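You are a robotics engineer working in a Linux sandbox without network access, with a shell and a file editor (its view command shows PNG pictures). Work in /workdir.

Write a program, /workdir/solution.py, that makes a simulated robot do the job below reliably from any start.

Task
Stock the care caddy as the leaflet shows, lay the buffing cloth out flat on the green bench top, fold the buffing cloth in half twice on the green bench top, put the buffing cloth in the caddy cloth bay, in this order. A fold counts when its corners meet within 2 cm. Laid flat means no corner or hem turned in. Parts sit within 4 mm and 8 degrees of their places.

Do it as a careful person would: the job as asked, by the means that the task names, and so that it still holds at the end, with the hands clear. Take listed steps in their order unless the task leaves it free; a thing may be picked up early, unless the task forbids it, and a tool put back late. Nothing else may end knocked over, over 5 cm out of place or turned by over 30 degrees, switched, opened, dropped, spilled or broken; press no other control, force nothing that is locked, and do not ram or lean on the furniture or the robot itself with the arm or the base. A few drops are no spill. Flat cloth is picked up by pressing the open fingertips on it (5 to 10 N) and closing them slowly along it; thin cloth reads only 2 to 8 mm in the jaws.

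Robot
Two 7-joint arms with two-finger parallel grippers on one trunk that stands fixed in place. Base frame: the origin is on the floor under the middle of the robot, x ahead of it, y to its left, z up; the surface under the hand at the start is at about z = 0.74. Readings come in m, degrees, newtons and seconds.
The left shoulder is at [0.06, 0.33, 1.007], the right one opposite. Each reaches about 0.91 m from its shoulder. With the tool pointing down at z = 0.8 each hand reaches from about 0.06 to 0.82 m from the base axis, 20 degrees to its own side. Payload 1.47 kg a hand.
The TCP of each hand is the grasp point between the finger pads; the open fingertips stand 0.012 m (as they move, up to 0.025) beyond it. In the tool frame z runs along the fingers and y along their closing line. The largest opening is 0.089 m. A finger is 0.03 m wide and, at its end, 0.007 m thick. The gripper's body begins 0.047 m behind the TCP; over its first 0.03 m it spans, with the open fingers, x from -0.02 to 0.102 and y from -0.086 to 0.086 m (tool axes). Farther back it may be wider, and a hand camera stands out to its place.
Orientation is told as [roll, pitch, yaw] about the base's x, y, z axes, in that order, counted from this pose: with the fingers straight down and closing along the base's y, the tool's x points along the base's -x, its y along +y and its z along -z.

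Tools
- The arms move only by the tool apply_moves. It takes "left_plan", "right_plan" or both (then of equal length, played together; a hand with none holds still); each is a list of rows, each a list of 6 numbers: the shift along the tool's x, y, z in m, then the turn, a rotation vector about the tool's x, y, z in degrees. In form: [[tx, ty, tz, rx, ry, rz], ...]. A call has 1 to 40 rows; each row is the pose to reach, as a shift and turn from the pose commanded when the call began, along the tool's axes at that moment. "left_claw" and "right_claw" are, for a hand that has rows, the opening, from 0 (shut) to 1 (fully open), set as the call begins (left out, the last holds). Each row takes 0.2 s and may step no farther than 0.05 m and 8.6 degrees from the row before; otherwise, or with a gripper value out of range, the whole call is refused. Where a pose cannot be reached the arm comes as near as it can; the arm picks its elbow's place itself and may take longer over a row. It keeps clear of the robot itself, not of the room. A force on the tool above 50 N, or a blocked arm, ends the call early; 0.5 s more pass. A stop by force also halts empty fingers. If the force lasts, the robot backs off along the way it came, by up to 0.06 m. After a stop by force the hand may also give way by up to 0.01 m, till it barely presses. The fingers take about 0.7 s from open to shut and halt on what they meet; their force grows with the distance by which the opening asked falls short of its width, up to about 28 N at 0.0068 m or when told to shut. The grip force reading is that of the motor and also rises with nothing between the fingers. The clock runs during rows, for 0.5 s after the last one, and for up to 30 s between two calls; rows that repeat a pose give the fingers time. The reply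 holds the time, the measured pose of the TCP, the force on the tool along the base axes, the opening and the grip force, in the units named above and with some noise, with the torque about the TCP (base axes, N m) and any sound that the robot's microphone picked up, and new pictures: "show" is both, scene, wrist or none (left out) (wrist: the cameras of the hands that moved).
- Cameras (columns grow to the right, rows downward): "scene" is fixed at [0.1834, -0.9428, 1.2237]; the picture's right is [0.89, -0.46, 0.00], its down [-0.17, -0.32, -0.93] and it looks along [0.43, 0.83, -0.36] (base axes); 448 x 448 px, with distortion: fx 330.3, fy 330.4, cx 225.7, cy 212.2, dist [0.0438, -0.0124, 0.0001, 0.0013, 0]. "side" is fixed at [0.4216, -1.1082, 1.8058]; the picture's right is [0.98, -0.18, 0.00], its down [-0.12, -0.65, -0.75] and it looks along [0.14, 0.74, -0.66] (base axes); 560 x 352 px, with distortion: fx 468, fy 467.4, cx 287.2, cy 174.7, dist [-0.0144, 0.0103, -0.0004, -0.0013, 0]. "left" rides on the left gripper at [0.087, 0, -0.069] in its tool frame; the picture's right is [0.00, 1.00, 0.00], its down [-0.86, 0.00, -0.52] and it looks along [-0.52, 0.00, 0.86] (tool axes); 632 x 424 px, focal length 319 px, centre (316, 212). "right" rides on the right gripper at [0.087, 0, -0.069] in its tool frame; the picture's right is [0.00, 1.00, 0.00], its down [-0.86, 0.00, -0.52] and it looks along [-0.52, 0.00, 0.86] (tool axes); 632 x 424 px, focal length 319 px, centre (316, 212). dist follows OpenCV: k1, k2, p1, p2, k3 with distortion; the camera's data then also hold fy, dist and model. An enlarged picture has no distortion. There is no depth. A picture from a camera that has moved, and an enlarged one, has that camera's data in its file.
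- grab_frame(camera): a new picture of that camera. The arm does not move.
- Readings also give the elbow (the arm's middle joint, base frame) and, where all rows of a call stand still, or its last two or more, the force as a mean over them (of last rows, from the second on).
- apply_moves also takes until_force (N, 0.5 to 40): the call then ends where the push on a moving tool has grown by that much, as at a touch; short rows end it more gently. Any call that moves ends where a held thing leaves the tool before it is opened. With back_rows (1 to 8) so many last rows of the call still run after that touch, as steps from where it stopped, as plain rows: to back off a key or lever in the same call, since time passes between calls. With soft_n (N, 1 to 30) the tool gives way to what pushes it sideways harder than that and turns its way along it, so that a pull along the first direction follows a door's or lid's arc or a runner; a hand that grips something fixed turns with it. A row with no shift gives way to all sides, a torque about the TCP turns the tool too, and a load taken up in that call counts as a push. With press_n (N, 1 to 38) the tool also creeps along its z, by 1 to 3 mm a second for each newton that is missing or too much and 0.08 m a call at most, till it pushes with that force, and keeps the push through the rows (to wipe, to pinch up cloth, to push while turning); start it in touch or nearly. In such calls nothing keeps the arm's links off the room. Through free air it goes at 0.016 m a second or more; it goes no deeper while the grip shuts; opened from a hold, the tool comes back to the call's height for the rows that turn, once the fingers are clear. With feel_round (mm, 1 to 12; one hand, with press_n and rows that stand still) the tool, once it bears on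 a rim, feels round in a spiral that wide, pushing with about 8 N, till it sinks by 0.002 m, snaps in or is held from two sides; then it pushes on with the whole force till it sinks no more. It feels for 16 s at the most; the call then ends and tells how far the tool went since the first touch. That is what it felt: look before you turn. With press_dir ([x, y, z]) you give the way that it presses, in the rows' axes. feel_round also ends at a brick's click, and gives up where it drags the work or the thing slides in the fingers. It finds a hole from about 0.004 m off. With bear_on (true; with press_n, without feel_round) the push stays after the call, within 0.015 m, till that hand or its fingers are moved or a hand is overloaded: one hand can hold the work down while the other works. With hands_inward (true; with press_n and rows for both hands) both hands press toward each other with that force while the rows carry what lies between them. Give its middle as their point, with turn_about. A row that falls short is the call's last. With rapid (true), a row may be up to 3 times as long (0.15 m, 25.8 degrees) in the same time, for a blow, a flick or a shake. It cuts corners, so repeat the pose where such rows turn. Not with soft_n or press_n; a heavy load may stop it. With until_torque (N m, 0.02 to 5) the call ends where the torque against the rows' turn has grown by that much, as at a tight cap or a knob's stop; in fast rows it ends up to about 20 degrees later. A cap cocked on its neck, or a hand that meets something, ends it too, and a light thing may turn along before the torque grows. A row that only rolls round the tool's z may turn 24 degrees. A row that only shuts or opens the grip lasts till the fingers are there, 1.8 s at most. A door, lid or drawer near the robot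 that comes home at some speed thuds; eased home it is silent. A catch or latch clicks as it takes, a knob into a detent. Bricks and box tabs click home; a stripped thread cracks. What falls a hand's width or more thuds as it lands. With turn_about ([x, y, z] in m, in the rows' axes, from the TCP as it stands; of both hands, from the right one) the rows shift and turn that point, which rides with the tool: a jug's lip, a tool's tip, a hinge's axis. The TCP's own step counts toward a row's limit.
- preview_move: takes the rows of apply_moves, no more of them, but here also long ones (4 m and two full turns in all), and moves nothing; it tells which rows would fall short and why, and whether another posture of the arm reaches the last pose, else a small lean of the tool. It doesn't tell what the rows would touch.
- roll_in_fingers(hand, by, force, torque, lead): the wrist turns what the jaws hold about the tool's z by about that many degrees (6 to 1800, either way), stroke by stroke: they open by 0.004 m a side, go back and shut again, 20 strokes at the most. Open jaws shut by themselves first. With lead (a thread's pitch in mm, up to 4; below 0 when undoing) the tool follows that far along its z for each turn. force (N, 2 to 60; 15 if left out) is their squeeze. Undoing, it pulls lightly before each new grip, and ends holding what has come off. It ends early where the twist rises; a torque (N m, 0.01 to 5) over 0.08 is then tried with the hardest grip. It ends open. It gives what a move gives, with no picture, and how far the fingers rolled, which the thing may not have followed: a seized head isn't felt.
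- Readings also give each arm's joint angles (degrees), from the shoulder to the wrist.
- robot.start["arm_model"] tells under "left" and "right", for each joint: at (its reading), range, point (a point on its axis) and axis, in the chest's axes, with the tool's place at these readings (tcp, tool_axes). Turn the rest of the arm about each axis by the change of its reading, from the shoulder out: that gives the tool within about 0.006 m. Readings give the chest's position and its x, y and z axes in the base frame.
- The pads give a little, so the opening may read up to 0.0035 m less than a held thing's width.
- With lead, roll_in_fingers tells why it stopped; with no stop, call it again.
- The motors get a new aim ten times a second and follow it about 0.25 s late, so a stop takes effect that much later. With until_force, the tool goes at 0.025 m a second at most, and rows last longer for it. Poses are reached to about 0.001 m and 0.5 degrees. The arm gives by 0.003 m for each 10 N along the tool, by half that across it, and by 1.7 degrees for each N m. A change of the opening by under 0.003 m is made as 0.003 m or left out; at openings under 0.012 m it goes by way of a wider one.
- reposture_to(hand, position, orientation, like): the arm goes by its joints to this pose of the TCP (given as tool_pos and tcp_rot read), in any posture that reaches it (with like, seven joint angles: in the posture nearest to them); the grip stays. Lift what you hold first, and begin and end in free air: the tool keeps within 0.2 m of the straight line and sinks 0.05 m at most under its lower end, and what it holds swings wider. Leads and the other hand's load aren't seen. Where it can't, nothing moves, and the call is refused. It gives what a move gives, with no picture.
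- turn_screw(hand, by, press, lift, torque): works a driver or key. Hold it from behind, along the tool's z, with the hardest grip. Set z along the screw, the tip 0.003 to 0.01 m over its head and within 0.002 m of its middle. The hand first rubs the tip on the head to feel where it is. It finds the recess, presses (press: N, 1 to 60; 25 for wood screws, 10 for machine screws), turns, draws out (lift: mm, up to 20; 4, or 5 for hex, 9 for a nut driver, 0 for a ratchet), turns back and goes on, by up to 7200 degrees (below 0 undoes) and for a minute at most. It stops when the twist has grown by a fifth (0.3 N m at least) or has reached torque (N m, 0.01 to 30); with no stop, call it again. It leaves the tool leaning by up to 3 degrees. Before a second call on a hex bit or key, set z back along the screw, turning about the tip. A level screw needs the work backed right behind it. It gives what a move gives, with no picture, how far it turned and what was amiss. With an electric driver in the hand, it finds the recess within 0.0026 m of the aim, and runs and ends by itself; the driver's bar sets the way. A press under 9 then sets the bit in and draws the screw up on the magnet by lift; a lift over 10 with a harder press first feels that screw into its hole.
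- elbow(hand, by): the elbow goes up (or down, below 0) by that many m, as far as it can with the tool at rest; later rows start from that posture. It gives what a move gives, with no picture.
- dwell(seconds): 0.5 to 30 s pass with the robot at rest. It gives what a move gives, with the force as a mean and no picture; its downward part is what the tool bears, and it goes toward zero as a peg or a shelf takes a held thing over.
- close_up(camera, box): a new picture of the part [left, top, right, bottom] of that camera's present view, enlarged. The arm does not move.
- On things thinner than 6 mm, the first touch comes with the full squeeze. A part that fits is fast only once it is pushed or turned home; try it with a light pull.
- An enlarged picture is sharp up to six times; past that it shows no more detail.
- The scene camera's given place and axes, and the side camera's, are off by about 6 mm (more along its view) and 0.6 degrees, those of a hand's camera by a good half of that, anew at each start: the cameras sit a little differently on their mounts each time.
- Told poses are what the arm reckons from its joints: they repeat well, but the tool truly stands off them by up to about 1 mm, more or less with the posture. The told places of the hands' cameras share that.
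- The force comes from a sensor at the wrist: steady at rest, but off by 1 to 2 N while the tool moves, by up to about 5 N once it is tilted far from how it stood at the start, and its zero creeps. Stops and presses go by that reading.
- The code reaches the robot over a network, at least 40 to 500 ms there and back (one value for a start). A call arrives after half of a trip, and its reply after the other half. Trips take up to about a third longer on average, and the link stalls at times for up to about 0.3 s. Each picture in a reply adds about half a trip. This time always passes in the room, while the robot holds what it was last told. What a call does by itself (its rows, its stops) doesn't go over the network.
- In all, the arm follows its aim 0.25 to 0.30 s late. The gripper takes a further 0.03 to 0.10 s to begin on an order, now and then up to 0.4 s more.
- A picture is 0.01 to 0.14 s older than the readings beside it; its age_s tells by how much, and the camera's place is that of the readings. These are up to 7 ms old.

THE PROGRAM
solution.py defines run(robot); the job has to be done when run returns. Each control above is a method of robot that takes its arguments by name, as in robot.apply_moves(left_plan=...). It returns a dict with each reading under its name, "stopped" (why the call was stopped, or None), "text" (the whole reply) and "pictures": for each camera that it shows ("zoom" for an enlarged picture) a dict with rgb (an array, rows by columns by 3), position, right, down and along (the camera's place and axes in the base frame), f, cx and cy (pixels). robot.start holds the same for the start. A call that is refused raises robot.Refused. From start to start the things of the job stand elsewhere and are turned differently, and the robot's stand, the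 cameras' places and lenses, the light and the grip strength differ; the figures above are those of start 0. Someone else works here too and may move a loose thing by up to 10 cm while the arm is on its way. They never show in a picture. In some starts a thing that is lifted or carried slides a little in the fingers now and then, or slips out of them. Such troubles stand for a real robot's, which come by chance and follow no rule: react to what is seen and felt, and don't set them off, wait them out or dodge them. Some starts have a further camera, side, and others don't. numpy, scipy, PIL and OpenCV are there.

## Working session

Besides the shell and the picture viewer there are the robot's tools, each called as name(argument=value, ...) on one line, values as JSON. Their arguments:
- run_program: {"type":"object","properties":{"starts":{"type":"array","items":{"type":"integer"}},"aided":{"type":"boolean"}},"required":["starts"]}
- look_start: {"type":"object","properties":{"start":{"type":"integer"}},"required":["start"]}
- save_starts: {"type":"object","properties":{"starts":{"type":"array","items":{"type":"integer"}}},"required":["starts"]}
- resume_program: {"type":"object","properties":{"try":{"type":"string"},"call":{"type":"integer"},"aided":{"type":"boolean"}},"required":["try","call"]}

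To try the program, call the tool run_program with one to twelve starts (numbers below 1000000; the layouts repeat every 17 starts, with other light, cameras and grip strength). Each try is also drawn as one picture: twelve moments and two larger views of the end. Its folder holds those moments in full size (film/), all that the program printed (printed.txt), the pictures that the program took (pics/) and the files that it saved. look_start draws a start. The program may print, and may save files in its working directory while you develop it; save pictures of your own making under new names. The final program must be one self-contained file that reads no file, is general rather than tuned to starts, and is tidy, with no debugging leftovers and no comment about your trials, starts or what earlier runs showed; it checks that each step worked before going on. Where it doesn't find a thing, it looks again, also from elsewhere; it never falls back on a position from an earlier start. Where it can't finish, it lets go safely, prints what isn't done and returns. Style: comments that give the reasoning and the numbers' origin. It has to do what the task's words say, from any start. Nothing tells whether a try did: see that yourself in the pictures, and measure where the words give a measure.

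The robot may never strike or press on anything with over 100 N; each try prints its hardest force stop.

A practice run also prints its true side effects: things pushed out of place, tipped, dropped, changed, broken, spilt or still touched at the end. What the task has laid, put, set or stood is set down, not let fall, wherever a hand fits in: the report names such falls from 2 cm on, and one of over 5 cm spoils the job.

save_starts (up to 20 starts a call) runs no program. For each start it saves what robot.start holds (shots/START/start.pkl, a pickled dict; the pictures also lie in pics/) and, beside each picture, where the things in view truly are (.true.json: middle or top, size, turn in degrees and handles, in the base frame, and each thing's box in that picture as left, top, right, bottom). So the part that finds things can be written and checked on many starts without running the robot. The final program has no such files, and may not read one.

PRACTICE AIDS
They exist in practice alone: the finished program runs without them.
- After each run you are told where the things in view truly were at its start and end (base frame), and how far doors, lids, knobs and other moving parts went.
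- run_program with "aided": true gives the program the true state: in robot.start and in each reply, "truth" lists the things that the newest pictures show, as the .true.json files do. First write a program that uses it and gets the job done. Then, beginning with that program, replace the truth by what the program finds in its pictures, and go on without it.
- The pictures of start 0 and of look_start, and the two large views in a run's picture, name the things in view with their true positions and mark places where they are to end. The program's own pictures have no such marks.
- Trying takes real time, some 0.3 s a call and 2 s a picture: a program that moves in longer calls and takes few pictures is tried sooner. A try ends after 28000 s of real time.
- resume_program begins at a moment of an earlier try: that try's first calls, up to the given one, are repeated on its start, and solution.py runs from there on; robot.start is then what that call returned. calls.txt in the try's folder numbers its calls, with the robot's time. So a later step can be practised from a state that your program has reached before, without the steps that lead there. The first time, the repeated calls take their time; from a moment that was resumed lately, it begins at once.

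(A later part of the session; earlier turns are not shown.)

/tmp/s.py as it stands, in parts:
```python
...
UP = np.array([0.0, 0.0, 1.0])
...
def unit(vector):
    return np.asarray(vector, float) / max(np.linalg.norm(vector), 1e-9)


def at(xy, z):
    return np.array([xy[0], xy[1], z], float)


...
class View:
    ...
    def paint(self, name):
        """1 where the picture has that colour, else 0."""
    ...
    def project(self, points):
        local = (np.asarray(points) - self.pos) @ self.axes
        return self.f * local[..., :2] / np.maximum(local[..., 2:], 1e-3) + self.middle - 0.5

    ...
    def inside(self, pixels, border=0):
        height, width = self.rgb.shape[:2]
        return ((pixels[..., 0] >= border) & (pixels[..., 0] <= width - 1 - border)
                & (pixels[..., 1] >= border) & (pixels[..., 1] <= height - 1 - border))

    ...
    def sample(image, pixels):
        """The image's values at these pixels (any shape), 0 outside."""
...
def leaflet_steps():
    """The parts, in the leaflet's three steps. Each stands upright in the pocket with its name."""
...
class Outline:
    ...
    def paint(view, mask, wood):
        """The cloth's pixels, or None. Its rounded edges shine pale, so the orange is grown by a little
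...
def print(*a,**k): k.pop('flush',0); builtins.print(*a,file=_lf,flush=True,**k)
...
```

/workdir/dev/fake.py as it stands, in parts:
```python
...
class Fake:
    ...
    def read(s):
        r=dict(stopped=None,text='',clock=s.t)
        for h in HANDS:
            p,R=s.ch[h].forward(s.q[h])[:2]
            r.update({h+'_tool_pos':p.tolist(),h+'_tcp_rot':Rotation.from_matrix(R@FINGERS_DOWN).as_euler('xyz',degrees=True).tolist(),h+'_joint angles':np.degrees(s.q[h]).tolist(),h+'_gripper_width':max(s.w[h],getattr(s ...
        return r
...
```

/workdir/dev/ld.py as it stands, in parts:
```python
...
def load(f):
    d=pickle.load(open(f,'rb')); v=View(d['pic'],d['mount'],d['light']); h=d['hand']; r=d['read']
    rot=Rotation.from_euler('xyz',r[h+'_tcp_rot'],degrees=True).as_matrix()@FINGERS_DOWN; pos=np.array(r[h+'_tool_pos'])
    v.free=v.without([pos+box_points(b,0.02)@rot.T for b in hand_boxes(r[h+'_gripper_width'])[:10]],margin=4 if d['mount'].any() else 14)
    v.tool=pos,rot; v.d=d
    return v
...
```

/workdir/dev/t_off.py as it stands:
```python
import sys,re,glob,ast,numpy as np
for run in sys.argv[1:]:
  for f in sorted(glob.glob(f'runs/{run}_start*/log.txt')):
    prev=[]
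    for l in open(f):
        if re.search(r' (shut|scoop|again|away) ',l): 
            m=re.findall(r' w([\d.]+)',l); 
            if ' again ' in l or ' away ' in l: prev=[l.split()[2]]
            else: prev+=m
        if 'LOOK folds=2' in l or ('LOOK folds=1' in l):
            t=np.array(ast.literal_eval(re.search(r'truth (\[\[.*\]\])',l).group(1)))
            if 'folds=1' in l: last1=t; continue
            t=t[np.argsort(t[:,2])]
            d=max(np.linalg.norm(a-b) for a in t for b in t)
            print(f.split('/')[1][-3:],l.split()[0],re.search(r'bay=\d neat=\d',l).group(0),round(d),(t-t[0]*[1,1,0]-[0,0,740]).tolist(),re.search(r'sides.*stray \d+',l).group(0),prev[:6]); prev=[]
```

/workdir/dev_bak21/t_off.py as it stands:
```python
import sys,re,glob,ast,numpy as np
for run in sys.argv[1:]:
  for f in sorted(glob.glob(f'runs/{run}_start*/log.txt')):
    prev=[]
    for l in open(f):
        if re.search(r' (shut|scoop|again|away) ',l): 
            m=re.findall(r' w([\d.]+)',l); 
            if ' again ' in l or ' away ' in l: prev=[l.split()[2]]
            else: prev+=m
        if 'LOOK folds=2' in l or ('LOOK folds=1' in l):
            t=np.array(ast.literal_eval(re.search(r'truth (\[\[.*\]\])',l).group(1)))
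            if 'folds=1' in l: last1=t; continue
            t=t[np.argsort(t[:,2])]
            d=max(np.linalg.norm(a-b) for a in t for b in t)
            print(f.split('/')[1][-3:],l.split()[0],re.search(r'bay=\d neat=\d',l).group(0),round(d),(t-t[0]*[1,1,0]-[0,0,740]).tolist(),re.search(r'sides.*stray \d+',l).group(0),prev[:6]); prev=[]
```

```bash
cd /workdir && cat dev/c_find.py
```

```text
# ---------------------------------------------------------------------------
# The bench and what stands on it. All sizes were measured in close pictures.
# ---------------------------------------------------------------------------
REACHED = ((0.10, -0.75), (1.00, 0.90))     # the part of the bench that is searched: x, y from and to


def green_edges(views):
    """Front edge (x) and left edge (y) of the green top; a wall stands on the
    left one. None for an edge that no picture shows."""
    cell = 0.005
    grid = level_grid(*REACHED, cell, BENCH)
    green, seen = np.zeros(grid.shape[:2], bool), np.zeros(grid.shape[:2], bool)
    for view in views:
        pixels = view.project(grid)
        green |= view.sample(view.paint("green"), pixels) > 0.5
        seen |= view.sample(view.free, pixels) > 0.5
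    green = ndimage.binary_opening(green, iterations=3)

    def last_green(green, seen):
        # Only lines count that are still in sight 0.03 m past their last green. Where ten others go farther, a thing is in the way.
        lines = [(np.flatnonzero(row)[-1], sight) for row, sight in zip(green, seen) if row.sum() > 20]
        far = sorted([0] * 10 + [end for end, _ in lines])[-10]
        ends = [end for end, sight in lines if far - 4 <= end < len(sight) - 6 and sight[end:end + 7].all()]
        return np.median(ends) if len(ends) > 10 else None

    left, front = last_green(green, seen), last_green(green[::-1].T, seen[::-1].T)
    return (None if front is None else grid[-1, 0, 0] - front * cell,
            None if left is None else grid[0, 0, 1] + left * cell)


def level_poses(points, yaws):
    return np.array([(x, y, np.radians(yaw)) for x, y in points[:, :2] for yaw in yaws]).reshape(-1, 3)


def best_pose(score, poses, steps, tries=4):
    """Score all poses, and climb on from the best few."""
    if not len(poses):
        return None, 0.0
    values = np.concatenate([score(poses[i:i + 4000]) for i in range(0, len(poses), 4000)])
    return max((climb(score, poses[i], steps) for i in np.argsort(-values)[:tries]), key=lambda r: r[1])


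class Leaflet:
    """The leaflet, an A3 board that leans back. It is only an obstacle here;
    its pose is that of the middle of its foot, x pointing behind it."""

    WIDTH, LENGTH, LEAN = 0.42, 0.297, np.radians(27.0)
    SLOPE = np.array([np.sin(LEAN), 0.0, np.cos(LEAN)])

    @classmethod
    def spots(cls, across, up):
        return np.array([at((0, a), BENCH) + u * cls.SLOPE for a in across for u in up])

    @classmethod
    def find(cls, views):
        """Its blank margins are white, and what shows round its foot is not."""
        edge, along = cls.WIDTH / 2, np.linspace(-0.2, 0.2, 17)
        white = [cls.spots(along, [0.008]), cls.spots(along[::2], [0.05, 0.1]),
                 cls.spots([edge - 0.006, 0.006 - edge], np.linspace(0.01, 0.15, 6))]
        around = [cls.spots(along, [0.0]) - (0.008, 0, 0),
                  np.array([(x, s * (edge + 0.014), BENCH) for x in (0.0, 0.01, 0.02) for s in (1, -1)])]

        def score(poses):
            total = 0
            for view in views:
                paper = view.paint("paper")
                inside = [share(view, paper, placed(poses, p), 0.5) for p in white]
                outside = [share(view, view.free - paper, placed(poses, p), 0.5) for p in around]
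                total += inside[0] * outside[0] * (1 + inside[1] + inside[2] + outside[1]) / 4
            return total

        grid = level_grid((0.4, -0.5), (1.0, 0.7), 0.008, BENCH)[:, ::3].reshape(-1, 3)
        near = np.zeros(len(grid), bool)
        for view in views:
            rim = cv2.morphologyEx(view.paint("paper"), cv2.MORPH_GRADIENT, np.ones((5, 5)))
            near |= view.sample(rim, view.project(grid)) > 0
        pose, value = best_pose(score, level_poses(grid[near], range(-45, 46, 3)), (0.004, 0.016, 0.03))
        return pose if value > 0.5 else None

    @classmethod
    def blocks(cls, pose):
        """The board and the prop behind it, which stands 0.193 m deep."""
        axes, foot = turn(UP, pose[2]), at(pose, BENCH)
        board = Block(foot + axes @ cls.SLOPE * cls.LENGTH / 2, axes @ turn((0, 1, 0), cls.LEAN),
                      (0.003, cls.WIDTH / 2 + 0.005, cls.LENGTH / 2))
        prop = Block(foot + axes @ (0.145, 0, 0.09), axes, (0.05, cls.WIDTH / 2, 0.09))
        return [board, prop]


class Caddy:
    """The caddy. Its own x runs from its lettered front to its back, its y
    from the pockets to the cloth bay; the pose is x, y and yaw of its middle."""

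    HALF, TOP = (0.100, 0.166), BENCH + 0.034
    BAY, BAY_HALF, BAY_FLOOR = (0.0, 0.066), 0.094, BENCH + 0.006
    ROUND = {"polish": (0.066, -0.128, 0.020), "oil": (0.066, -0.060, 0.016),      # x, y, radius
             "paste": (0.000, -0.128, 0.025), "strings": (0.004, -0.060, 0.012),
             "brush": (-0.060, -0.058, 0.010)}
    SLOT = (-0.066, -0.126, 0.011, 0.026)                                          # x, y, half sides

    def __init__(self, pose):
        self.pose = np.array(pose, float)

    def point(self, xy, z):
        return at(self.pose[:2], z) + self.axes() @ at(xy, 0)

    def axes(self):
        return turn(UP, self.pose[2])

    def corners(self):
        return np.array([self.point((x * self.HALF[0], y * self.HALF[1]), z)
                         for x in (1, -1) for y in (1, -1) for z in (BENCH, self.TOP)])

    def height(self, points):
        """The level of what lies under these points: the bench, the caddy's top or its bay."""
        local = ((points - self.point((0, 0), 0)) @ self.axes())[..., :2]
        return np.where((np.abs(local - self.BAY) < self.BAY_HALF).all(-1), self.BAY_FLOOR,
                        np.where((np.abs(local) < self.HALF).all(-1), self.TOP, BENCH))

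    def distance(self, points):
        """From the caddy, whose bay is hollow."""
        solid = Block(self.point((0, 0), BENCH), self.axes(), (*self.HALF, self.TOP - BENCH))
        local = ((points - self.point(self.BAY, 0)) @ self.axes())
        hollow = np.minimum(self.BAY_HALF - np.abs(local[..., :2]).max(-1), local[..., 2] - self.BAY_FLOOR)
        return np.maximum(solid.distance(points), hollow)

    @classmethod
    def rectangle(cls, x, y, a, b, spacing):
        sides = []
        for s in (1, -1):
            sides.append(line_outline((x + s * a, y - b, cls.TOP), (x + s * a, y + b, cls.TOP),
                                      (s, 0, 0), int(2 * b / spacing)))
            sides.append(line_outline((x - a, y + s * b, cls.TOP), (x + a, y + s * b, cls.TOP),
                                      (0, s, 0), int(2 * a / spacing)))
        return joined(sides)

    @classmethod
    def rims(cls, filled=()):
        """Outlines of the empty pockets and of the bay's side toward them."""
        rims = [circle_outline((x, y, cls.TOP), r, 36)
                for name, (x, y, r) in cls.ROUND.items() if name not in filled]
        if "eraser" not in filled:
            rims.append(cls.rectangle(*cls.SLOT, 0.0035))
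        y = cls.BAY[1] - cls.BAY_HALF
        return joined(rims + [line_outline((-0.09, y, cls.TOP), (0.09, y, cls.TOP), (0, -1, 0), 24)])

    @classmethod
    def find(cls, views, near=None):
        """A wooden oblong with something else round it, and dark pockets at one end."""
        outline, outward = cls.rectangle(0, 0, *cls.HALF, 0.03)
        inner, outer = outline[:, 0] - 0.006 * outward, outline[:, 0] + 0.008 * outward
        rims, away = cls.rims()
        rims, away = rims[::5, 0], away[::5]

        def score(poses):
            total = 0
            for view in views:
                wood = view.paint("wood")
                # Beside a face that looks toward the camera, the foot is the outline.
                eye = placed(np.c_[np.zeros((len(poses), 2)), -poses[:, 2]], [(1, 0, 0), (0, 1, 0)])
                eye = np.einsum("nk,nkj->nj", view.pos[:2] - poses[:, :2], eye)
                facing = eye @ outward.T > (outline[:, 0] * outward).sum(1)
                beside = placed(poses, outer)
                beside[..., 2][facing] = BENCH
                bright = np.minimum(view.value, 2)
                total += (share(view, wood, placed(poses, inner), 0.6)
                          * share(view, view.free - wood, beside, 0.6)
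                          + share(view, bright, placed(poses, rims + 0.004 * away), 0.6)
                          - share(view, bright, placed(poses, rims - 0.005 * away), 0.6))
            return total

        grid = level_grid(*REACHED, 0.012, cls.TOP).reshape(-1, 3)
        if near is not None:
            grid = grid[np.linalg.norm(grid[:, :2] - near, axis=1) < 0.13]
        patch = grid[:, None] + circle_outline((0, 0, 0), 0.065, 12)[0][:, 0]
        wooden = np.max([share(v, v.paint("wood"), patch, 0.6) for v in views], 0) > 0.7
        pose, value = best_pose(score, level_poses(grid[wooden], range(0, 360, 6)), (0.006, 0.006, 0.05), 8)
        return cls(pose) if value > 0.6 else None

    def fit(self, views, masks=None, filled=(), mount=None, fixed=False):
        """Fit the pose to the edges in these views of one camera; given a
        `mount`, that is fitted too (with `fixed`, alone) and returned.
        self.misfit is then the share of the edges that do not lie on the model."""
        rims, sides = self.rims(filled), self.rectangle(0, 0, *self.HALF, 0.007)
        local, outward = joined([rims, sides])
        count = len(rims[0])
        known = np.r_[self.pose, np.zeros(6) if mount is None else mount]
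        loose = np.r_[[not fixed] * 3, [mount is not None] * 6]
        # The given errors of a hand camera, 3.5 mm and 0.35 degrees, hold the mount in bounds.
        weight = np.r_[np.zeros(3), np.full(3, 1 / 0.0035), np.full(3, 1 / np.radians(0.35))]

        def arrange(values):
            known[loose] = values
            self.pose = known[:3].copy()
            if mount is not None:
                for view in views:
                    view.seat(known[3:])
            return self.point((0, 0), 0) + local @ self.axes().T

        for reach in (8, 4, 2):
            points, out = arrange(known[loose]), outward @ self.axes().T
            edges, expected = [], 0
            for view, mask in zip(views, masks or [v.free for v in views]):
                # Pockets are darker than the top; the bench is greener than the wood.
                red, green = view.smooth[..., 0].copy(), view.smooth[..., 1]
                found, normals, strength = map(np.concatenate, zip(
                    find_edges(view, red, points[:count], out[:count], reach),
                    find_edges(view, green - red, points[count:], out[count:], reach)))
                usable = view.sample(mask, view.project(points[:, 0])) > 0.99
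                usable[count:] &= ((view.pos - points[count:, 0]) * out[count:]).sum(1) < -0.005
                edges.append((found, normals, usable & (strength > 0.035)))
                expected += usable.sum()

            def misses(values):
                points = arrange(values)[:, 0]
                return np.concatenate([((v.project(points) - found) * normals).sum(1)[usable]
                                       for v, (found, normals, usable) in zip(views, edges)])

            def costs(values):
                # Edges that are far off are others' (Cauchy's measure); the mount's bounds always hold.
                miss, scale = misses(values), reach / 6
                return np.r_[np.sign(miss) * scale * np.sqrt(np.log1p((miss / scale) ** 2)), (known * weight)[loose]]

            miss = misses(optimize.least_squares(costs, known[loose], x_scale=0.001, max_nfev=30).x)
        self.misfit = 1 - (np.abs(miss) < 0.7).sum() / max(expected, 60)
        return known[3:]


class Shape:
    """A part's surface. `profile` runs from the middle of the foot to that of
    the top: height (mm), radius (mm), and the paint up to the next entry ("metal"
    mirrors what is near; None has print on it). With `core` the section is an oblong."""

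    def __init__(self, profile, core=(0.0, 0.0)):
        heights, radii, paints = zip(*profile)
        self.core, self.radius, self.height = np.array(core), max(radii) / 1000, max(heights) / 1000
        if any(core):
            ring = np.array([(x, y) for x, y in zip([1] * 12 + list(np.linspace(1, -1, 7)[:-1]),
                                                    list(np.linspace(-1, 1, 13)[:-1]) + [1] * 6)])
            ring = np.vstack([ring, -ring])
            rings = [ring * (self.core * (r > 0) + r / 1000) for r in radii]
        else:
            ring = circle_outline((0, 0, 0), 1, 48)[1][:, :2]
            rings = [ring * r / 1000 for r in radii]
        self.mesh = np.array([np.c_[ring, np.full(len(ring), z / 1000)] for ring, z in zip(rings, heights)])
        low, high = self.mesh[:-1], self.mesh[1:]
        low_next, high_next = np.roll(low, -1, 1), np.roll(high, -1, 1)
        normals = np.cross(high_next - low, high - low_next)
        areas = np.linalg.norm(normals, axis=2)
        self.normals = normals / areas[..., None]
        self.middles = (low + high + low_next + high_next) / 4
        self.paints = paints[:-1]
        # Spots spread over each paint, and a halo 5 mm off the outline from every side.
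        random = np.random.default_rng(0)

        def scatter(count, bands, border):
            chance = (areas * np.array(bands)[:, None]).ravel()
            faces = np.unravel_index(random.choice(chance.size, count, p=chance / chance.sum()), areas.shape)
            up, along = random.uniform(border, 1 - border, (count, 1)), random.uniform(size=(count, 1))
            below, above = (a[faces] + along * (b - a)[faces] for a, b in ((low, low_next), (high, high_next)))
            return below + up * (above - below), self.normals[faces]

        self.spots = {paint: scatter(100, [p == paint for p in self.paints], 0.15)
                      for paint in dict.fromkeys(self.paints) if paint in PAINTS}
        self.surface = scatter(6000, [True] * len(self.paints), 0.0)
        self.main = next(iter(self.spots))
        ways = random.normal(size=(160, 3)) * (1, 1, 0.6)
        ways /= np.linalg.norm(ways, axis=1, keepdims=True)
        corners = self.mesh.reshape(-1, 3)
        self.halo = corners[np.argmax(ways @ corners.T, 1)] + 0.005 * ways, ways

    def block(self, foot, axes):
        return Block(foot + axes[:, 2] * self.height / 2, axes, (*self.core, self.height / 2), self.radius)

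    def bodies(self, foot, axes):
        """The convex pieces between the profile's entries, in the base frame."""
        mesh = foot + self.mesh[:, ::2] @ axes.T
        return [mesh[i:i + 2].reshape(-1, 3) for i in range(len(mesh) - 1)]

    def likeness(self, view, feet, axes, mask, above=0.0):
        """How well the picture shows the part at each of these feet: 1 when all
        paints are in their places and the main one stops at the outline.
        Only what lies higher than `above` on the part is looked at."""
        def look(points, normals):
            keep = points[:, 2] >= above
            points = (feet[:, None] + points[keep] @ axes.T).astype(np.float32)
            toward = view.pos - points
            facing = (toward * (normals[keep] @ axes.T)).sum(-1) / np.linalg.norm(toward, axis=-1)
            pixels = view.project(points)
            return pixels, facing, view.sample(mask, pixels)

        matches = []
        for paint, spots in self.spots.items():
            pixels, facing, seen = look(*spots)
            weight = np.maximum(facing, 0)
            hits = (view.sample(view.paint(paint), pixels) * weight * seen).sum(1)
            matches.append(hits / np.maximum((weight * np.maximum(seen, 0.4)).sum(1), 1.5))
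        pixels, facing, seen = look(*self.halo)
        grazing = np.abs(facing) < 0.25
        spill = seen * view.sample(view.paint(self.main), pixels) + 0.4 * (1 - seen)
        spill = (spill * grazing).sum(1) / np.maximum(grazing.sum(1), 1)
        return np.prod(matches, 0) ** (1 / len(matches)) * (1 - spill)

    def outline(self, view, foot, axes, mask):
        """The edges that this view shows of the part: its outline and the
        borders between its paints. In the part's frame, as find_edges wants them."""
        eye = (view.pos - foot) @ axes
        front = ((eye - self.middles) * self.normals).sum(2) > 0
        distance = np.linalg.norm(self.middles.mean(1) - eye, axis=1)
        bodies = self.bodies(foot, axes)
        edges = []
        for i, paint in enumerate(self.paints):
            low, high = self.mesh[i], self.mesh[i + 1]
            pairs = []
            for j in np.flatnonzero(front[i] != np.roll(front[i], 1)):
                length = np.linalg.norm(high[j] - low[j])
                pairs += [(low[j] + s / length * (high[j] - low[j]), high[j] - low[j])
                          for s in np.arange(0.001, length - 0.0005, 0.002)]
            if i:
                border = front[i] & front[i - 1] & (len({paint, self.paints[i - 1]} - {None}) == 2)
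                after = np.roll(low, -1, 0)
                pairs += [((low[j] + after[j]) / 2, after[j] - low[j])
                          for j in np.flatnonzero((front[i] != front[i - 1]) | border)]
            if pairs:
                points = np.array([(p, p + 0.001 * unit(d)) for p, d in pairs])
                nearer = [b for k, b in enumerate(bodies) if distance[k] < distance[i] and abs(k - i + 0.5) > 1]
                # Eroding what is hidden keeps edges that merely touch a nearer piece.
                free = cv2.dilate(view.without(nearer, 0, np.ones_like(mask)), np.ones((3, 3))) * mask
                edges.append(points[view.sample(free, view.project(foot + points[:, 0] @ axes.T)) > 0.9])
        return np.concatenate(edges + [np.zeros((0, 2, 3))])

    def contrast(self, view, foot, axes, shifts, mask, above=0.0):
        """For each shift of the part, how much of its outline lies on edges in the picture."""
        local = self.outline(view, foot, axes, mask)
        points = foot + local[local[:, 0, 2] >= above][::2] @ axes.T
        normals = 1.3 * edge_pixels(view, points)[1]
        pixels = view.project((points[:, 0] + shifts[:, None]).astype(np.float32))
        steps = view.sample(view.log, pixels + normals) - view.sample(view.log, pixels - normals)
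        steps = np.minimum(np.linalg.norm(steps, axis=-1), 0.35) * view.sample(mask, pixels)
        return steps.sum(1) / max(len(points), 20)

    def fit(self, view, pose_of, start, mask, above=0.0, reaches=(3, 2), prior=0.0):
        """Fit parameters (m, or radians times 0.03 m) so that the edges at the
        pose pose_of(parameters) lie on the picture's. Also gives the share that do."""
        values, start = np.array(start, float), np.array(start, float)
        for reach in reaches:
            foot, axes = pose_of(values)
            local = self.outline(view, foot, axes, mask)
            local = local[local[:, 0, 2] >= above]
            if len(local) < 12:
                return values, 0.0
            found, normals, strength = find_edges(view, view.log, foot + local @ axes.T,
                                                  np.zeros(3), reach, signed=False)
            usable = strength > 0.06

            def misses(values):
                foot, axes = pose_of(values)
                miss = ((view.project(foot + local[:, 0] @ axes.T) - found) * normals).sum(1)
                return np.r_[miss[usable], prior * (values - start)]

            result = optimize.least_squares(misses, values, loss="cauchy", f_scale=reach / 4,
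                                            x_scale=0.001, max_nfev=30)
            values = result.x
        return values, (np.abs(result.fun[:-len(values)]) < 1.2).sum() / len(local)


class Part:
    """A thing for the caddy. `depth` is its pocket's, `hold` the height on it
    that the fingertips reach down to. `pose` is its foot and axes, once seen."""

    SURE = 0.42     # of `find`'s measure: the parts mostly reach 0.6 to 0.9, other things under 0.35

    def __init__(self, key, name, depth, hold, profile, core=(0.0, 0.0)):
        self.key, self.name, self.depth, self.hold = key, name, depth, hold
        self.shape = Shape(profile, core)
        self.round = not any(core)
        self.pose, self.seated = None, False
        self.askew = False      # whether it leans on something, so that `pose` is only rough
        self.doubted = False    # whether it has been put back because it seemed to have slid in the jaws

    def seat(self, caddy):
        xy = Caddy.ROUND[self.key][:2] if self.round else Caddy.SLOT[:2]
        return caddy.point(xy, Caddy.TOP - self.depth), caddy.axes()

    def block(self):
        return self.shape.block(*self.pose)

    def levels(self):
        """The heights of its lowest and its highest point."""
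        heights = np.vstack(self.shape.bodies(*self.pose))[:, 2]
        return heights.min(), heights.max()

    def over_pocket(self, caddy):
        return np.linalg.norm((self.block().centre - self.seat(caddy)[0])[:2]) < 0.02

    def upright(self):
        return self.pose[1][2, 2] > 0.9

    def stances(self, fallen):
        """The ways that the part can stand (or lie): its foot, from the point under its middle, and its axes."""
        if not fallen:
            return [(np.zeros(3), turn(UP, yaw))
                    for yaw in np.radians([0.0] if self.round else np.arange(0, 180, 12))]
        lying = [turn(UP, yaw) @ turn((0, 1, 0), np.pi / 2)
                 for yaw in np.radians(np.arange(0, 360 if self.round else 180, 12))]
        shape = self.shape
        return [((shape.radius + shape.core[0]) * UP - axes[:, 2] * shape.height / 2, axes) for axes in lying]

    def find(self, view, mask, points, fallen=False, least=SURE):
        """The part's pose at one of these points, if colours and edges both
        bear it out, and how well they do."""
        shape = self.shape
        blot = cv2.dilate(view.paint(shape.main) * mask, np.ones((7, 7)))
        middle = shape.spots[shape.main][0].mean(0)
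        guesses = []
        for offset, axes in self.stances(fallen):
            feet = points[view.sample(blot, view.project(points + offset + axes @ middle)) > 0.5] + offset
            if len(feet):
                feet = feet[::1 + len(feet) // 3000]
                values = shape.likeness(view, feet, axes, mask)
                guesses += [(values[i], feet[i], axes) for i in np.argsort(-values)[:150] if values[i] > 0.25]
        best, best_value, tried = None, least, []
        for _, foot, axes in sorted(guesses, key=lambda g: -g[0]):
            if len(tried) < 3 and all(np.linalg.norm(foot - t) > 0.02 for t in tried):
                tried.append(foot)
                pose, agreed = self.refine(view, mask, (foot, axes), 0.012)
                value = agreed * np.sqrt(shape.likeness(view, pose[0][None], pose[1], mask)[0])
                if value > best_value:
                    best, best_value = pose, value
        return best, best_value

    def refine(self, view, mask, pose, span, above=0.0):
        """The pose, shifted by up to `span` and turned on its level till the
        edges fit; and the share of them that do."""
        foot, axes = pose
        middle = foot + axes[:, 2] * self.shape.height / 2
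        turns = not self.round or axes[2, 2] < 0.9

        def pose_of(values):
            spin = turn(UP, values[2:].sum() / 0.03)
            return middle + at(values, 0) + spin @ (foot - middle), spin @ axes

        cell = 1.5 * np.linalg.norm(view.pos - middle) / view.f
        shifts = level_grid((-span, -span), (span, span), cell, 0).reshape(-1, 3)
        arcs = 0.03 * np.radians([0, -4, 4, -8, 8, -12, 12] if turns else [0])
        values = [self.shape.contrast(view, *pose_of(np.array([0, 0, arc])), shifts, mask, above) for arc in arcs]
        k, i = np.unravel_index(np.argmax(values), np.shape(values))
        values, agreed = self.shape.fit(view, pose_of, [*shifts[i, :2], arcs[k]][:2 + turns], mask, above)
        return pose_of(values), agreed


def leaflet_steps():
    """The parts, in the leaflet's three steps. Each stands upright in the pocket with its name."""
    polish = Part("polish", "guitar polish bottle", 0.026, 0.050, [
        (0, 0, "white"), (0, 18.4, "white"), (1, 19, "white"), (20, 19, None), (80, 19, "white"),
        (84, 19, "white"), (91, 16, "white"), (96.3, 10.5, "black"), (111, 10.5, "black"),
        (112, 9.5, "black"), (112, 0, None)])
    oil = Part("oil", "lemon oil bottle", 0.026, 0.042, [
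        (0, 0, "yellow"), (0, 14.6, "yellow"), (1, 15, "yellow"), (70, 15, "yellow"),
        (82, 10.5, "black"), (97, 10.5, "black"), (98, 9.5, "black"), (98, 0, None)])
    tin = Part("paste", "fret paste tin", 0.012, 0.014, [
        (0, 0, "metal"), (0, 23.5, "metal"), (15, 23.5, "blue"), (15.1, 24, "blue"), (26, 24, "blue"),
        (26, 17, None), (26, 0, None)])
    stick = Part("strings", "string cleaner stick", 0.026, 0.038, [
        (0, 0, "red"), (0, 10.3, "red"), (1, 10.8, "red"), (58, 10.8, "black"), (79.3, 11, "black"),
        (81, 9, "black"), (81, 0, None)])
    eraser = Part("eraser", "fret eraser", 0.014, 0.016, [
        (0, 0, "grey"), (0, 0.3, "grey"), (0.8, 1, "grey"), (27.2, 1, "grey"), (28, 0.3, "grey"),
        (28, 0, None)], core=(0.009, 0.024))
    brush = Part("brush", "dusting brush", 0.026, 0.033, [
        (0, 0, "emerald"), (0, 8.6, "emerald"), (1, 9, "emerald"), (58, 8.8, "metal"), (70, 8.4, "black"),
        (89, 10.8, "black"), (96, 8.4, "black"), (100, 4, "black"), (100, 0, None)])
    return [[polish, oil], [tin, stick], [eraser, brush]]
```

```bash
cd /workdir && cat dev/ld.py; cat /tmp/t1.py; cat dev/t_w.py; cat dev/story.py | head -60; ls runs/139_start146 | head -50
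```

```text
import sys,pickle,glob,json,time
exec(''.join(open(f'/workdir/dev/{n}.py').read() for n in ('a_motion','b_view','c_find')))
np.set_printoptions(precision=2,suppress=True,linewidth=170)
class FakeRobot: pass
def shot(s):
    d=pickle.load(open(f'/workdir/shots/{s}/start.pkl','rb')); T={}
    for f in glob.glob(f'/workdir/shots/{s}/pics/*.true.json'):
        for t in json.load(open(f))['things']: T[t['name']]=t
    r=FakeRobot(); r.start=d; g=Rig(r)
    return g,[hand_view(g,h,d) for h in HANDS],T
def load(f):
    d=pickle.load(open(f,'rb')); v=View(d['pic'],d['mount'],d['light']); h=d['hand']; r=d['read']
    rot=Rotation.from_euler('xyz',r[h+'_tcp_rot'],degrees=True).as_matrix()@FINGERS_DOWN; pos=np.array(r[h+'_tool_pos'])
    v.free=v.without([pos+box_points(b,0.02)@rot.T for b in hand_boxes(r[h+'_gripper_width'])[:10]],margin=4 if d['mount'].any() else 14)
    v.tool=pos,rot; v.d=d
    return v
def montage(ims,cols,name='v/a.png',size=(500,336)):
    ims=[cv2.resize(i,size,interpolation=cv2.INTER_AREA) for i in ims]
    while len(ims)%cols: ims.append(ims[0]*0)
    cv2.imwrite(name,np.vstack([np.hstack(ims[k:k+cols]) for k in range(0,len(ims),cols)]))
exec(open('/workdir/dev/f_cloth.py').read())
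def outline_of(v,z=BENCH+0.002):
    m=v.free.copy(); T=v.d['truth'].get('care caddy')
    cube=np.indices((2,2,2)).reshape(3,-1).T*2-1
    wood=v.without([np.array(T['centre'])+cube*[0.1,0.166,0.017]],base=np.ones_like(m))==0 if T else m<-1
    p=Outline.paint(v,m,wood); return None if p is None else Outline(v,p,m,z)
def draw_outline(v,o,truth=None,size=500,span=0.42,c=None,marks=()):
    c=o.middle if c is None else c; k=size/span
    G=np.stack(np.meshgrid(c[0]+(size/2-np.arange(size))/k,c[1]+(size/2-np.arange(size))/k,indexing='ij'),-1); G=np.dstack([G,np.full((size,size),c[2])])
    im=np.ascontiguousarray(v.sample(v.rgb,v.project(G))[:,:,::-1]); P=lambda p:(int(round(size/2-(p[1]-c[1])*k)),int(round(size/2-(p[0]-c[0])*k)))
    if o is not None:
        for p in o.points[::4]: cv2.circle(im,P(p),0,(255,255,255),-1)
        for t in o.tips():
            cv2.line(im,P(t.point),P(t.point-0.012*t.inward),(0,0,255),1); cv2.putText(im,'%.2f'%t.merit if t.merit>0.02 else '',P(t.point-0.022*t.inward+(0,0.012,0)),0,0.42,(0,255,255),1)
    for i,p in enumerate(truth if truth is not None else []):
        q=v.onto(v.project(np.array(p)),c[2]); cv2.circle(im,P(q),5,(255,0,0),1); cv2.putText(im,str(i),(P(q)[0]+5,P(q)[1]+14),0,0.45,(255,0,0),1)
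    for p in marks: cv2.drawMarker(im,P(p),(255,0,255),cv2.MARKER_CROSS,10,2)
    return im
exec(open('/workdir/dev/ld.py').read())
P={p.key:p for p in sum(leaflet_steps(),[])}
for f,k in (('148/p013r','oil'),('148/p092r','oil'),('148/p094r','oil'),('148/p013r','polish'),('147/p012r','strings'),('147/p000r','strings'),('147/p009r','strings'),('152/p111r','oil')):
    v=load('runs/139_start'+f+'.pkl'); p=P[k]; t=v.d['truth'][p.name]; foot=np.array(t['centre'])-UP*p.shape.height/2
    pose,ag=p.refine(v,v.free,(foot,np.eye(3)),0.012); print(f,k,'agreed %.2f like %.2f'%(ag,p.shape.likeness(v,pose[0][None],pose[1],v.free)[0]),v.light)
    for paint,(pts,nr) in p.shape.spots.items():
        q=pose[0]+pts; ok=(((v.pos-q)*nr).sum(1)/np.linalg.norm(v.pos-q,axis=1)>0.2)&(pts[:,2]>0.03); px=v.project(q[ok])
        if ok.sum(): print('   ',paint,ok.sum(),[np.percentile(v.sample(c,px),[20,50,80]).round(2).tolist() for c in (v.hue,v.saturation,v.value)],v.sample(v.paint(paint),px).mean().round(2))
for f in sorted(glob.glob('runs/139_*/w*both_r.pkl')):
    d=pickle.load(open(f,'rb')); v=View(d['pic'],d['mount']); r=d['read']; H={}
    for h in HANDS:
        rot=Rotation.from_euler('xyz',r[h+'_tcp_rot'],degrees=True).as_matrix()@FINGERS_DOWN; H[h]=np.array(r[h+'_tool_pos'])+tip_length(0.01)*rot[:,2]
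    n=unit(np.cross(at(H['left']-H['right'],0),UP)); C=np.array(d['truth']['buffing cloth']['own_corners']); s=np.arange(-0.16,0.16,0.001); out=[]
    for o in (0,0.02):
        line=at(H['left']+o*np.cross(UP,n),BENCH+0.003)+s[:,None]*n
        on=s[ndimage.minimum_filter1d(v.sample(Outline.orange(v).astype(np.float32),v.project(line)),5)>0.5]; out+=[round(on[0]*1e3),round(on[-1]*1e3),'dx',round((on[0]+on[-1])*1e3)]
    x=(C-H['left'])@n*1e3; print(f[14:17],out,'true',x[x<0].min().round(),x[x>0].max().round(),(x[x<0].min()+x[x>0].max()).round())
exec(open('/workdir/dev/ld.py').read())
import os
ims=[]
for f in sum((sorted(glob.glob(p)) for p in sys.argv[1:]),[]):
    im=np.ascontiguousarray(pickle.load(open(f,'rb'))['pic']['rgb'][:,:,::-1]); cv2.putText(im,f.split('start')[1][:-4],(4,20),0,0.7,(255,255,255),2); ims.append(im)
montage(ims,4,size=(474,318))
# story.py RUN_startS [from [to]]: top views and side snapshots in order
exec(open('/workdir/dev/ld.py').read())
import os
ims=[]; N=int(os.environ.get('N',330))
for spec in sys.argv[1:]:
    run,*r=spec.split(':'); lo=int(r[0]) if r and r[0] else 0; hi=int(r[1]) if len(r)>1 else 9999
    run=run.replace('/','_start')
    fs=sorted(glob.glob(f'runs/{run}/p*[rl].pkl')+([] if os.environ.get('TOP') else glob.glob(f'runs/{run}/x*.pkl')),key=lambda f:int(os.path.basename(f)[1:4]))
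    for f in fs:
        b=os.path.basename(f); n=int(b[1:4])
        if not lo<=n<=hi: continue
        if b[0]=='x':
            im=pickle.load(open(f,'rb'))['pic']['rgb'][:,:,::-1]; h,w=im.shape[:2]; im=np.ascontiguousarray(im[:,max(w-h,0)//2:max(w-h,0)//2+h])
        else:
            d=pickle.load(open(f,'rb'))
            if d['who'] not in ('look','enlarged') or d['pic']['f']<345: continue
            v=load(f); o=outline_of(v)
            if o is None: continue
            im=draw_outline(v,o,d['truth'].get('buffing cloth',{}).get('own_corners'),size=N,span=max(0.25,np.ptp(o.points,axis=0).max()+0.07))
        im=cv2.resize(im,(N,N),interpolation=cv2.INTER_AREA); cv2.putText(im,run.split('start')[1]+' '+b[1:-4],(4,16),0,0.5,(255,255,255),2); ims.append(im)
montage(ims,min(1980//N,len(ims)),size=(N,N)); print(len(ims))
calls.txt
film
film.png
log.txt
p000l.pkl
p000r.pkl
p006r.pkl
p008r.pkl
p011r.pkl
p013r.pkl
p015r.pkl
p017r.pkl
p019r.pkl
p021r.pkl
p024r.pkl
p026r.pkl
p029r.pkl
p034r.pkl
p036r.pkl
p038r.pkl
p040r.pkl
p042r.pkl
p045r.pkl
p047r.pkl
p050r.pkl
p055r.pkl
p057r.pkl
p060r.pkl
p062r.pkl
p065r.pkl
p070r.pkl
p072r.pkl
p074r.pkl
p076r.pkl
p078r.pkl
p080r.pkl
p083r.pkl
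p085r.pkl
p088r.pkl
p093r.pkl
p096r.pkl
p099r.pkl
p101r.pkl
p104r.pkl
p109r.pkl
p111r.pkl
p114r.pkl
p116r.pkl
p119r.pkl
p124r.pkl
```

```bash
cd /workdir && cat > /tmp/t2.py <<'E'
exec(open('/workdir/dev/ld.py').read())
for f in ('146/p388r','146/p341r','148/p013r','152/p013r','139/p013r'):
    v=load('runs/139_start'+f+'.pkl'); raw=v.rgb.astype(float)
    warm=(v.saturation>0.5)&(v.hue>10)&(v.hue<70)
    print(f,v.light,v.f,'warm',warm.sum())
    for lo,hi in ((10,25),(25,30),(30,35),(35,40),(40,45),(45,50),(50,55),(55,70)):
        m=warm&(v.hue>=lo)&(v.hue<hi)
        if m.sum()>30: print('   ',lo,hi,m.sum(),np.median(raw[m],0),np.percentile(raw[m][:,0],[5,95]),'sat',np.median(v.saturation[m]).round(2))
E
python3 /tmp/t2.py
```

```text
146/p388r [116.76 177.   132.52] 623.0 warm 50032
    30 35 4249 [200. 132.  55.] [148. 243.] sat 0.69
    35 40 12483 [242. 145.  28.] [134. 255.] sat 0.86
    40 45 13452 [255. 177.  37.] [103.55 255.  ] sat 0.82
    45 50 18715 [255. 194.  59.] [ 91. 255.] sat 0.72
    50 55 471 [78. 63. 19.] [ 21. 255.] sat 0.69
    55 70 662 [25. 23.  9.] [16. 95.] sat 0.65
146/p341r [104.84 158.91 118.39] 1108.2 warm 67623
    25 30 874 [184. 104.  39.] [ 82. 236.] sat 0.75
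    30 35 12317 [216. 125.  35.] [136. 254.] sat 0.8
    35 40 17831 [253. 154.  29.] [115. 255.] sat 0.86
    40 45 35760 [255. 185.  61.] [253. 255.] sat 0.71
    45 50 555 [255. 201. 100.] [ 61. 255.] sat 0.53
    50 55 92 [79.5 66.5 19. ] [ 44.   137.15] sat 0.66
    55 70 194 [59.5 56.5 15. ] [ 26.   100.45] sat 0.68
148/p013r [41.53 80.68 61.85] 318.9 warm 56628
    10 25 37751 [126.  89.  55.] [ 14. 147.] sat 0.6
    25 30 11699 [72. 46. 11.] [  9. 166.] sat 0.86
    30 35 2130 [13. 11.  5.] [ 2. 72.] sat 0.65
    35 40 2019 [12. 11.  4.] [  2. 139.] sat 0.66
    40 45 1105 [6. 6. 2.] [ 1.  69.8] sat 0.61
    45 50 689 [4. 5. 2.] [ 1. 18.] sat 0.63
    50 55 479 [4. 4. 1.] [ 0. 15.] sat 0.62
    55 70 756 [3. 4. 1.] [ 0. 14.] sat 0.61Traceback (most recent call last):
  File "/tmp/t2.py", line 3, in <module>
    v=load('runs/139_start'+f+'.pkl'); raw=v.rgb.astype(float)
  File "<string>", line 12, in load
FileNotFoundError: [Errno 2] No such file or directory: 'runs/139_start152/p013r.pkl'
```

```bash
cd /workdir; python3 /tmp/t1.py 2>&1 | tail -20; python3 dev/t_off.py 139 | tail -40; cat > /tmp/t3.py <<'E'
exec(open('/workdir/dev/ld.py').read())
P={p.key:p for p in sum(leaflet_steps(),[])}
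for d in sorted(glob.glob('runs/139_start*')):
    fs=sorted(glob.glob(d+'/p*r.pkl'))[1:7]; W=[];O=[]
    for f in fs:
        v=load(f); w=v.paint('wood')>0
        if w.sum()>2000: W.append(np.median(v.hue[w]))
        t=v.d['truth'].get(P['oil'].name)
        if t:
            q=np.array(t['centre'])-UP*0.015+unit(at(v.pos-np.array(t['centre']),0))*0.015; px=v.project(q[None]+np.linspace(-.012,.012,9)[:,None]*UP)
            if v.inside(px).all(): O.append((np.median(v.sample(v.hue,px)).round(),np.median(v.sample(v.saturation,px)).round(2)))
    print(d[-3:],np.round(W),[(float(a),round(float(b),2)) for a,b in O])
E
python3 /tmp/t3.py
```

```text
    red 29 [[8.03, 8.3, 9.3], [0.84, 0.91, 0.96], [0.77, 0.94, 1.5]] 0.97
    black 52 [[36.05, 156.71, 212.62], [0.29, 0.46, 0.84], [0.13, 0.18, 0.35]] 0.42
152/p111r oil agreed 0.77 like 0.73 [ 61.31 101.6   76.8 ]
    yellow 10 [[43.26, 44.24, 45.66], [0.75, 0.89, 0.95], [1.03, 1.23, 1.54]] 0.9
    black 43 [[37.74, 147.84, 225.16], [0.11, 0.34, 0.83], [0.26, 0.39, 0.59]] 0.92
139 [-95, 90, 'dx', -5, -97, 102, 'dx', 5] true -102.0 105.0 2.0
140 [-100, 112, 'dx', 12, -87, 66, 'dx', -21] true -106.0 120.0 14.0
140 [-89, 102, 'dx', 13, -87, 97, 'dx', 10] true -92.0 106.0 14.0
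141 [-92, 66, 'dx', -26, -89, 101, 'dx', 12] true -86.0 107.0 21.0
142 [-104, 99, 'dx', -5, -110, 93, 'dx', -17] true -106.0 108.0 2.0
142 [-99, 98, 'dx', -1, -101, 100, 'dx', -1] true -101.0 107.0 6.0
143 [-79, 108, 'dx', 29, -79, 110, 'dx', 31] true -76.0 117.0 41.0
143 [-94, 92, 'dx', -2, -91, 96, 'dx', 5] true -96.0 89.0 -7.0
144 [-104, 93, 'dx', -11, -105, 100, 'dx', -5] true -108.0 105.0 -3.0
144 [-95, 98, 'dx', 3, -94, 99, 'dx', 5] true -98.0 104.0 7.0
144 [-100, 100, 'dx', 0, -89, 98, 'dx', 9] true -104.0 105.0 2.0
149 [-92, 106, 'dx', 14, -93, 103, 'dx', 10] true -90.0 109.0 20.0
149 [-90, 98, 'dx', 8, -84, 100, 'dx', 16] true -81.0 104.0 23.0
151 [-88, 103, 'dx', 15, -88, 105, 'dx', 17] true -90.0 110.0 20.0
151 [-88, 88, 'dx', 0, -90, 92, 'dx', 2] true -94.0 89.0 -5.0
139 #334 bay=0 neat=0 16 [[0, 0, 1], [0, 8, 2], [-12, -3, 2], [-12, 0, 3]] sides [157, 130, 141, 152] stray 8 ['again', '7.1', '4.4', '6.4', '6.0']
140 #400 bay=0 neat=0 22 [[0, 0, 1], [-21, 7, 4], [-4, 6, 4], [-1, 8, 7]] sides [167, 151, 149, 145] stray 13 ['again', '6.8', '3.1']
140 #646 bay=0 neat=0 45 [[0, 0, 1], [5, -17, 1], [-27, -33, 2], [6, -3, 3]] sides [170, 175, 142, 140] stray 34 ['again', '6.5', '4.1', '3.7']
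141 #553 bay=0 neat=0 36 [[0, 0, 1], [-20, 1, 5], [0, 0, 19], [10, 9, 23]] sides [164, 124, 143, 168] stray 19 ['again', '6.9', '4.4', '6.9', '6.9']
142 #489 bay=0 neat=1 47 [[0, 0, 1], [-35, 18, 1], [-41, 23, 4], [-40, 17, 6]] sides [147, 154, 145, 149] stray 4 ['again', '6.9', '4.3', '5.9', '5.9']
142 #689 bay=0 neat=1 18 [[0, 0, 1], [-5, 17, 2], [-5, 11, 4], [0, 11, 7]] sides [150, 147, 143, 150] stray 3 ['again', '4.0', '3.6']
142 #720 bay=1 neat=1 12 [[0, 0, 11], [-12, -1, 11], [-11, -5, 12], [-4, -3, 15]] sides [139, 146, 143, 154] stray 5 ['away', '8.9']
143 #436 bay=0 neat=0 72 [[0, 0, 1], [55, 46, 1], [27, 0, 1], [53, 48, 2]] sides [188, 130, 131, 192] stray 58 ['again', '3.6', '8.1', '3.1']
143 #725 bay=0 neat=1 12 [[0, 0, 1], [-2, 4, 2], [-9, 0, 3], [1, 7, 5]] sides [145, 147, 146, 152] stray 5 ['again', '4.8', '3.1']
143 #756 bay=1 neat=1 31 [[0, 0, 7], [-15, -12, 7], [-9, -10, 7], [14, -2, 12]] sides [144, 147, 148, 139] stray 11 ['away', '8.4']
144 #279 bay=0 neat=1 17 [[0, 0, 1], [-8, 9, 2], [-7, 14, 3], [-6, 13, 10]] sides [150, 147, 144, 151] stray 4 ['again', '7.2', '3.2']
144 #310 bay=1 neat=1 13 [[0, 0, 7], [-12, -2, 7], [-12, 3, 8], [-8, 3, 17]] sides [153, 134, 145, 148] stray 4 ['away', '8.3']
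144 #495 bay=0 neat=1 13 [[0, 0, 1], [-6, 5, 3], [-8, 3, 4], [-1, 7, 12]] sides [149, 146, 144, 153] stray 3 ['again', '3.6', '3.6']
144 #526 bay=1 neat=1 21 [[0, 0, 7], [-17, -12, 8], [-13, -6, 8], [-10, -9, 19]] sides [133, 145, 142, 157] stray 8 ['away', '11.9']
144 #715 bay=0 neat=1 15 [[0, 0, 1], [-10, 1, 4], [-6, 1, 9], [-12, -3, 10]] sides [147, 148, 144, 150] stray 3 ['again', '3.6', '3.6']
149 #336 bay=0 neat=0 32 [[0, 0, 1], [24, 16, 1], [26, 18, 1], [17, 1, 1]] sides [171, 163, 141, 141] stray 22 ['again', '3.6', '4.4']
149 #520 bay=0 neat=1 55 [[0, 0, 1], [-19, -7, 1], [8, 40, 1], [7, 41, 9]] sides [151, 137, 136, 160] stray 14 ['again', '3.6', '4.0']
151 #320 bay=0 neat=0 35 [[0, 0, 1], [-23, -7, 1], [-1, 17, 1], [1, 16, 12]] sides [168, 126, 141, 175] stray 26 ['again', '6.8', '4.0', '4.0']
151 #516 bay=0 neat=1 17 [[0, 0, 1], [14, 8, 1], [-3, 4, 2], [4, 2, 11]] sides [150, 144, 142, 151] stray 3 ['again', '4.4', '3.2']
151 #547 bay=1 neat=1 19 [[0, 0, 7], [7, 18, 7], [-4, 4, 10], [6, 7, 16]] sides [152, 158, 142, 146] stray 12 ['away', '10.0']
139 [31. 30. 31. 30. 31. 31.] [(44.0, 0.94), (44.0, 0.93), (46.0, 0.79), (44.0, 0.81), (100.0, 0.35)]
140 [29. 29. 29. 29. 28. 29.] [(44.0, 0.88)]
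141 [27. 26. 26. 26. 26.] [(39.0, 0.93), (40.0, 0.93), (40.0, 0.97), (39.0, 0.9), (42.0, 0.82)]
142 [29. 30. 29. 29. 30. 31.] [(15.0, 0.07), (47.0, 0.93), (47.0, 0.95), (51.0, 0.14)]
143 [30. 29. 30. 30. 29. 30.] [(44.0, 0.96), (44.0, 0.96), (44.0, 0.95), (44.0, 0.97)]
144 [30. 30. 30. 30. 30. 31.] [(43.0, 0.7), (43.0, 0.87), (44.0, 0.71)]
146 [32. 32. 32. 32. 32.] [(45.0, 0.94), (45.0, 0.98), (47.0, 0.95), (47.0, 0.9), (46.0, 0.93), (46.0, 0.85)]
147 [31. 30. 31. 30. 30. 31.] [(47.0, 0.97), (48.0, 0.95), (45.0, 0.94), (47.0, 0.96), (47.0, 0.96)]
148 [21. 20. 21. 21. 22.] [(36.0, 0.99), (33.0, 0.81), (38.0, 0.98), (32.0, 0.61)]
149 [31. 31. 31. 31. 31. 32.] [(62.0, 0.39), (47.0, 0.97), (46.0, 0.83), (45.0, 0.94), (66.0, 0.64)]
151 [32. 31. 32. 32. 31. 33.] [(32.0, 0.96), (47.0, 0.97), (43.0, 0.37), (39.0, 0.27)]
152 [29. 29. 29. 29. 30. 30.] [(43.0, 0.87), (43.0, 0.86)]
```

```bash
cd /workdir && ls runs/139_*/w* | sed 's/.*w[0-9]*//' | sort | uniq -c; ls runs/*/w*tent* 2>/dev/null | head -30; cat dev/x36.py dev/c3.py vv.sh; grep -h "tent\|both\|herded" runs/139_start149/log.txt | head
```

```text
     15 _both_l.pkl
     15 _both_r.pkl
     15 _flanks_l.pkl
     15 _herded_l.pkl
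     15 _tent_l.pkl
runs/137_start75/w034_tent_l.pkl
runs/138_start75/w030_tent_l.pkl
runs/139_start139/w302_tent_l.pkl
runs/139_start140/w376_tent_l.pkl
runs/139_start140/w618_tent_l.pkl
runs/139_start141/w521_tent_l.pkl
runs/139_start142/w457_tent_l.pkl
runs/139_start142/w663_tent_l.pkl
runs/139_start143/w408_tent_l.pkl
runs/139_start143/w701_tent_l.pkl
runs/139_start144/w255_tent_l.pkl
runs/139_start144/w471_tent_l.pkl
runs/139_start144/w691_tent_l.pkl
runs/139_start149/w312_tent_l.pkl
runs/139_start149/w496_tent_l.pkl
runs/139_start151/w292_tent_l.pkl
runs/139_start151/w492_tent_l.pkl
SNAP=V.get('snap',()); WRIST=V.get('wrist',()); VAR.update(V)
def go(c,b,g):
    print(V); c.folds=1; c.spines=[heading(V.get("spine",0))]
    o=show(c); c.advance(o)
    for v in V['seq']:
        VAR.update(v); o=show(c)
        if not c.neat(o,1): return
        c.fold_again(o)
    show(c)
_cd0=Fingers.debug
def _cd3(s,tag,hands,*a):
    _cd0(s,tag,hands,*a)
    if tag in ('tent','flanks','herded','both'):
        for h in (HANDS if tag=='both' else ['left']):
            reply=s.rig.call('grab_frame',camera=h)
            pickle.dump(dict(pic=reply['pictures'][h],hand=h,mount=s.rig.mount[h],read={k:x for k,x in s.rig.now.items() if k not in('pictures','text')},truth=dict(s.rig.truth),who=tag),open(f'w{s.rig.n:03d}_{tag}_{h[0]}.pkl','wb'))
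        t=s.rig.truth.get('buffing cloth')
        if t: print('    TC',tag,np.round(np.array(t['own_corners'])*1e3).astype(int).tolist(),[np.round(s.fingertip(h)*1e3).astype(int).tolist() for h in HANDS])
Fingers.debug=_cd3
#!/bin/sh
echo "V=dict($2)" > /workdir/dev/v.py; cd /workdir; ./mk.sh quiet.py r1.py c1.py res.py v.py $1 >/dev/null
#311 t=654 tent r[564, 203, 793] yaw93 ln20 sw-0 F[0.4, -0.4, 0.0] w3.6
    TC tent [[698, 286, 741], [443, 301, 741], [437, 302, 741], [693, 291, 742]] [[562, 271, 779], [564, 203, 793]]
#317 t=663 herded l[563, 275, 748] yaw273 ln30 sw-39 F[0.7, -1.1, 5.7] w50.4
    TC herded [[682, 295, 741], [465, 310, 741], [461, 311, 742], [676, 299, 742]] [[563, 275, 748], [564, 204, 794]]
#322 t=679 both
    TC both [[669, 302, 741], [472, 316, 741], [469, 318, 742], [650, 307, 742]] [[561, 271, 760], [564, 204, 794]]
#495 t=1070 tent r[566, 203, 794] yaw92 ln19 sw-0 F[0.1, -0.4, 0.2] w3.6
    TC tent [[438, 304, 747], [697, 294, 743], [703, 292, 742], [441, 303, 741]] [[565, 271, 779], [566, 203, 794]]
#501 t=1079 herded l[567, 276, 749] yaw272 ln30 sw-37 F[1.5, -0.1, 5.3] w35.6
    TC herded [[479, 323, 750], [670, 305, 742], [678, 304, 742], [479, 322, 741]] [[567, 276, 749], [566, 203, 794]]
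```

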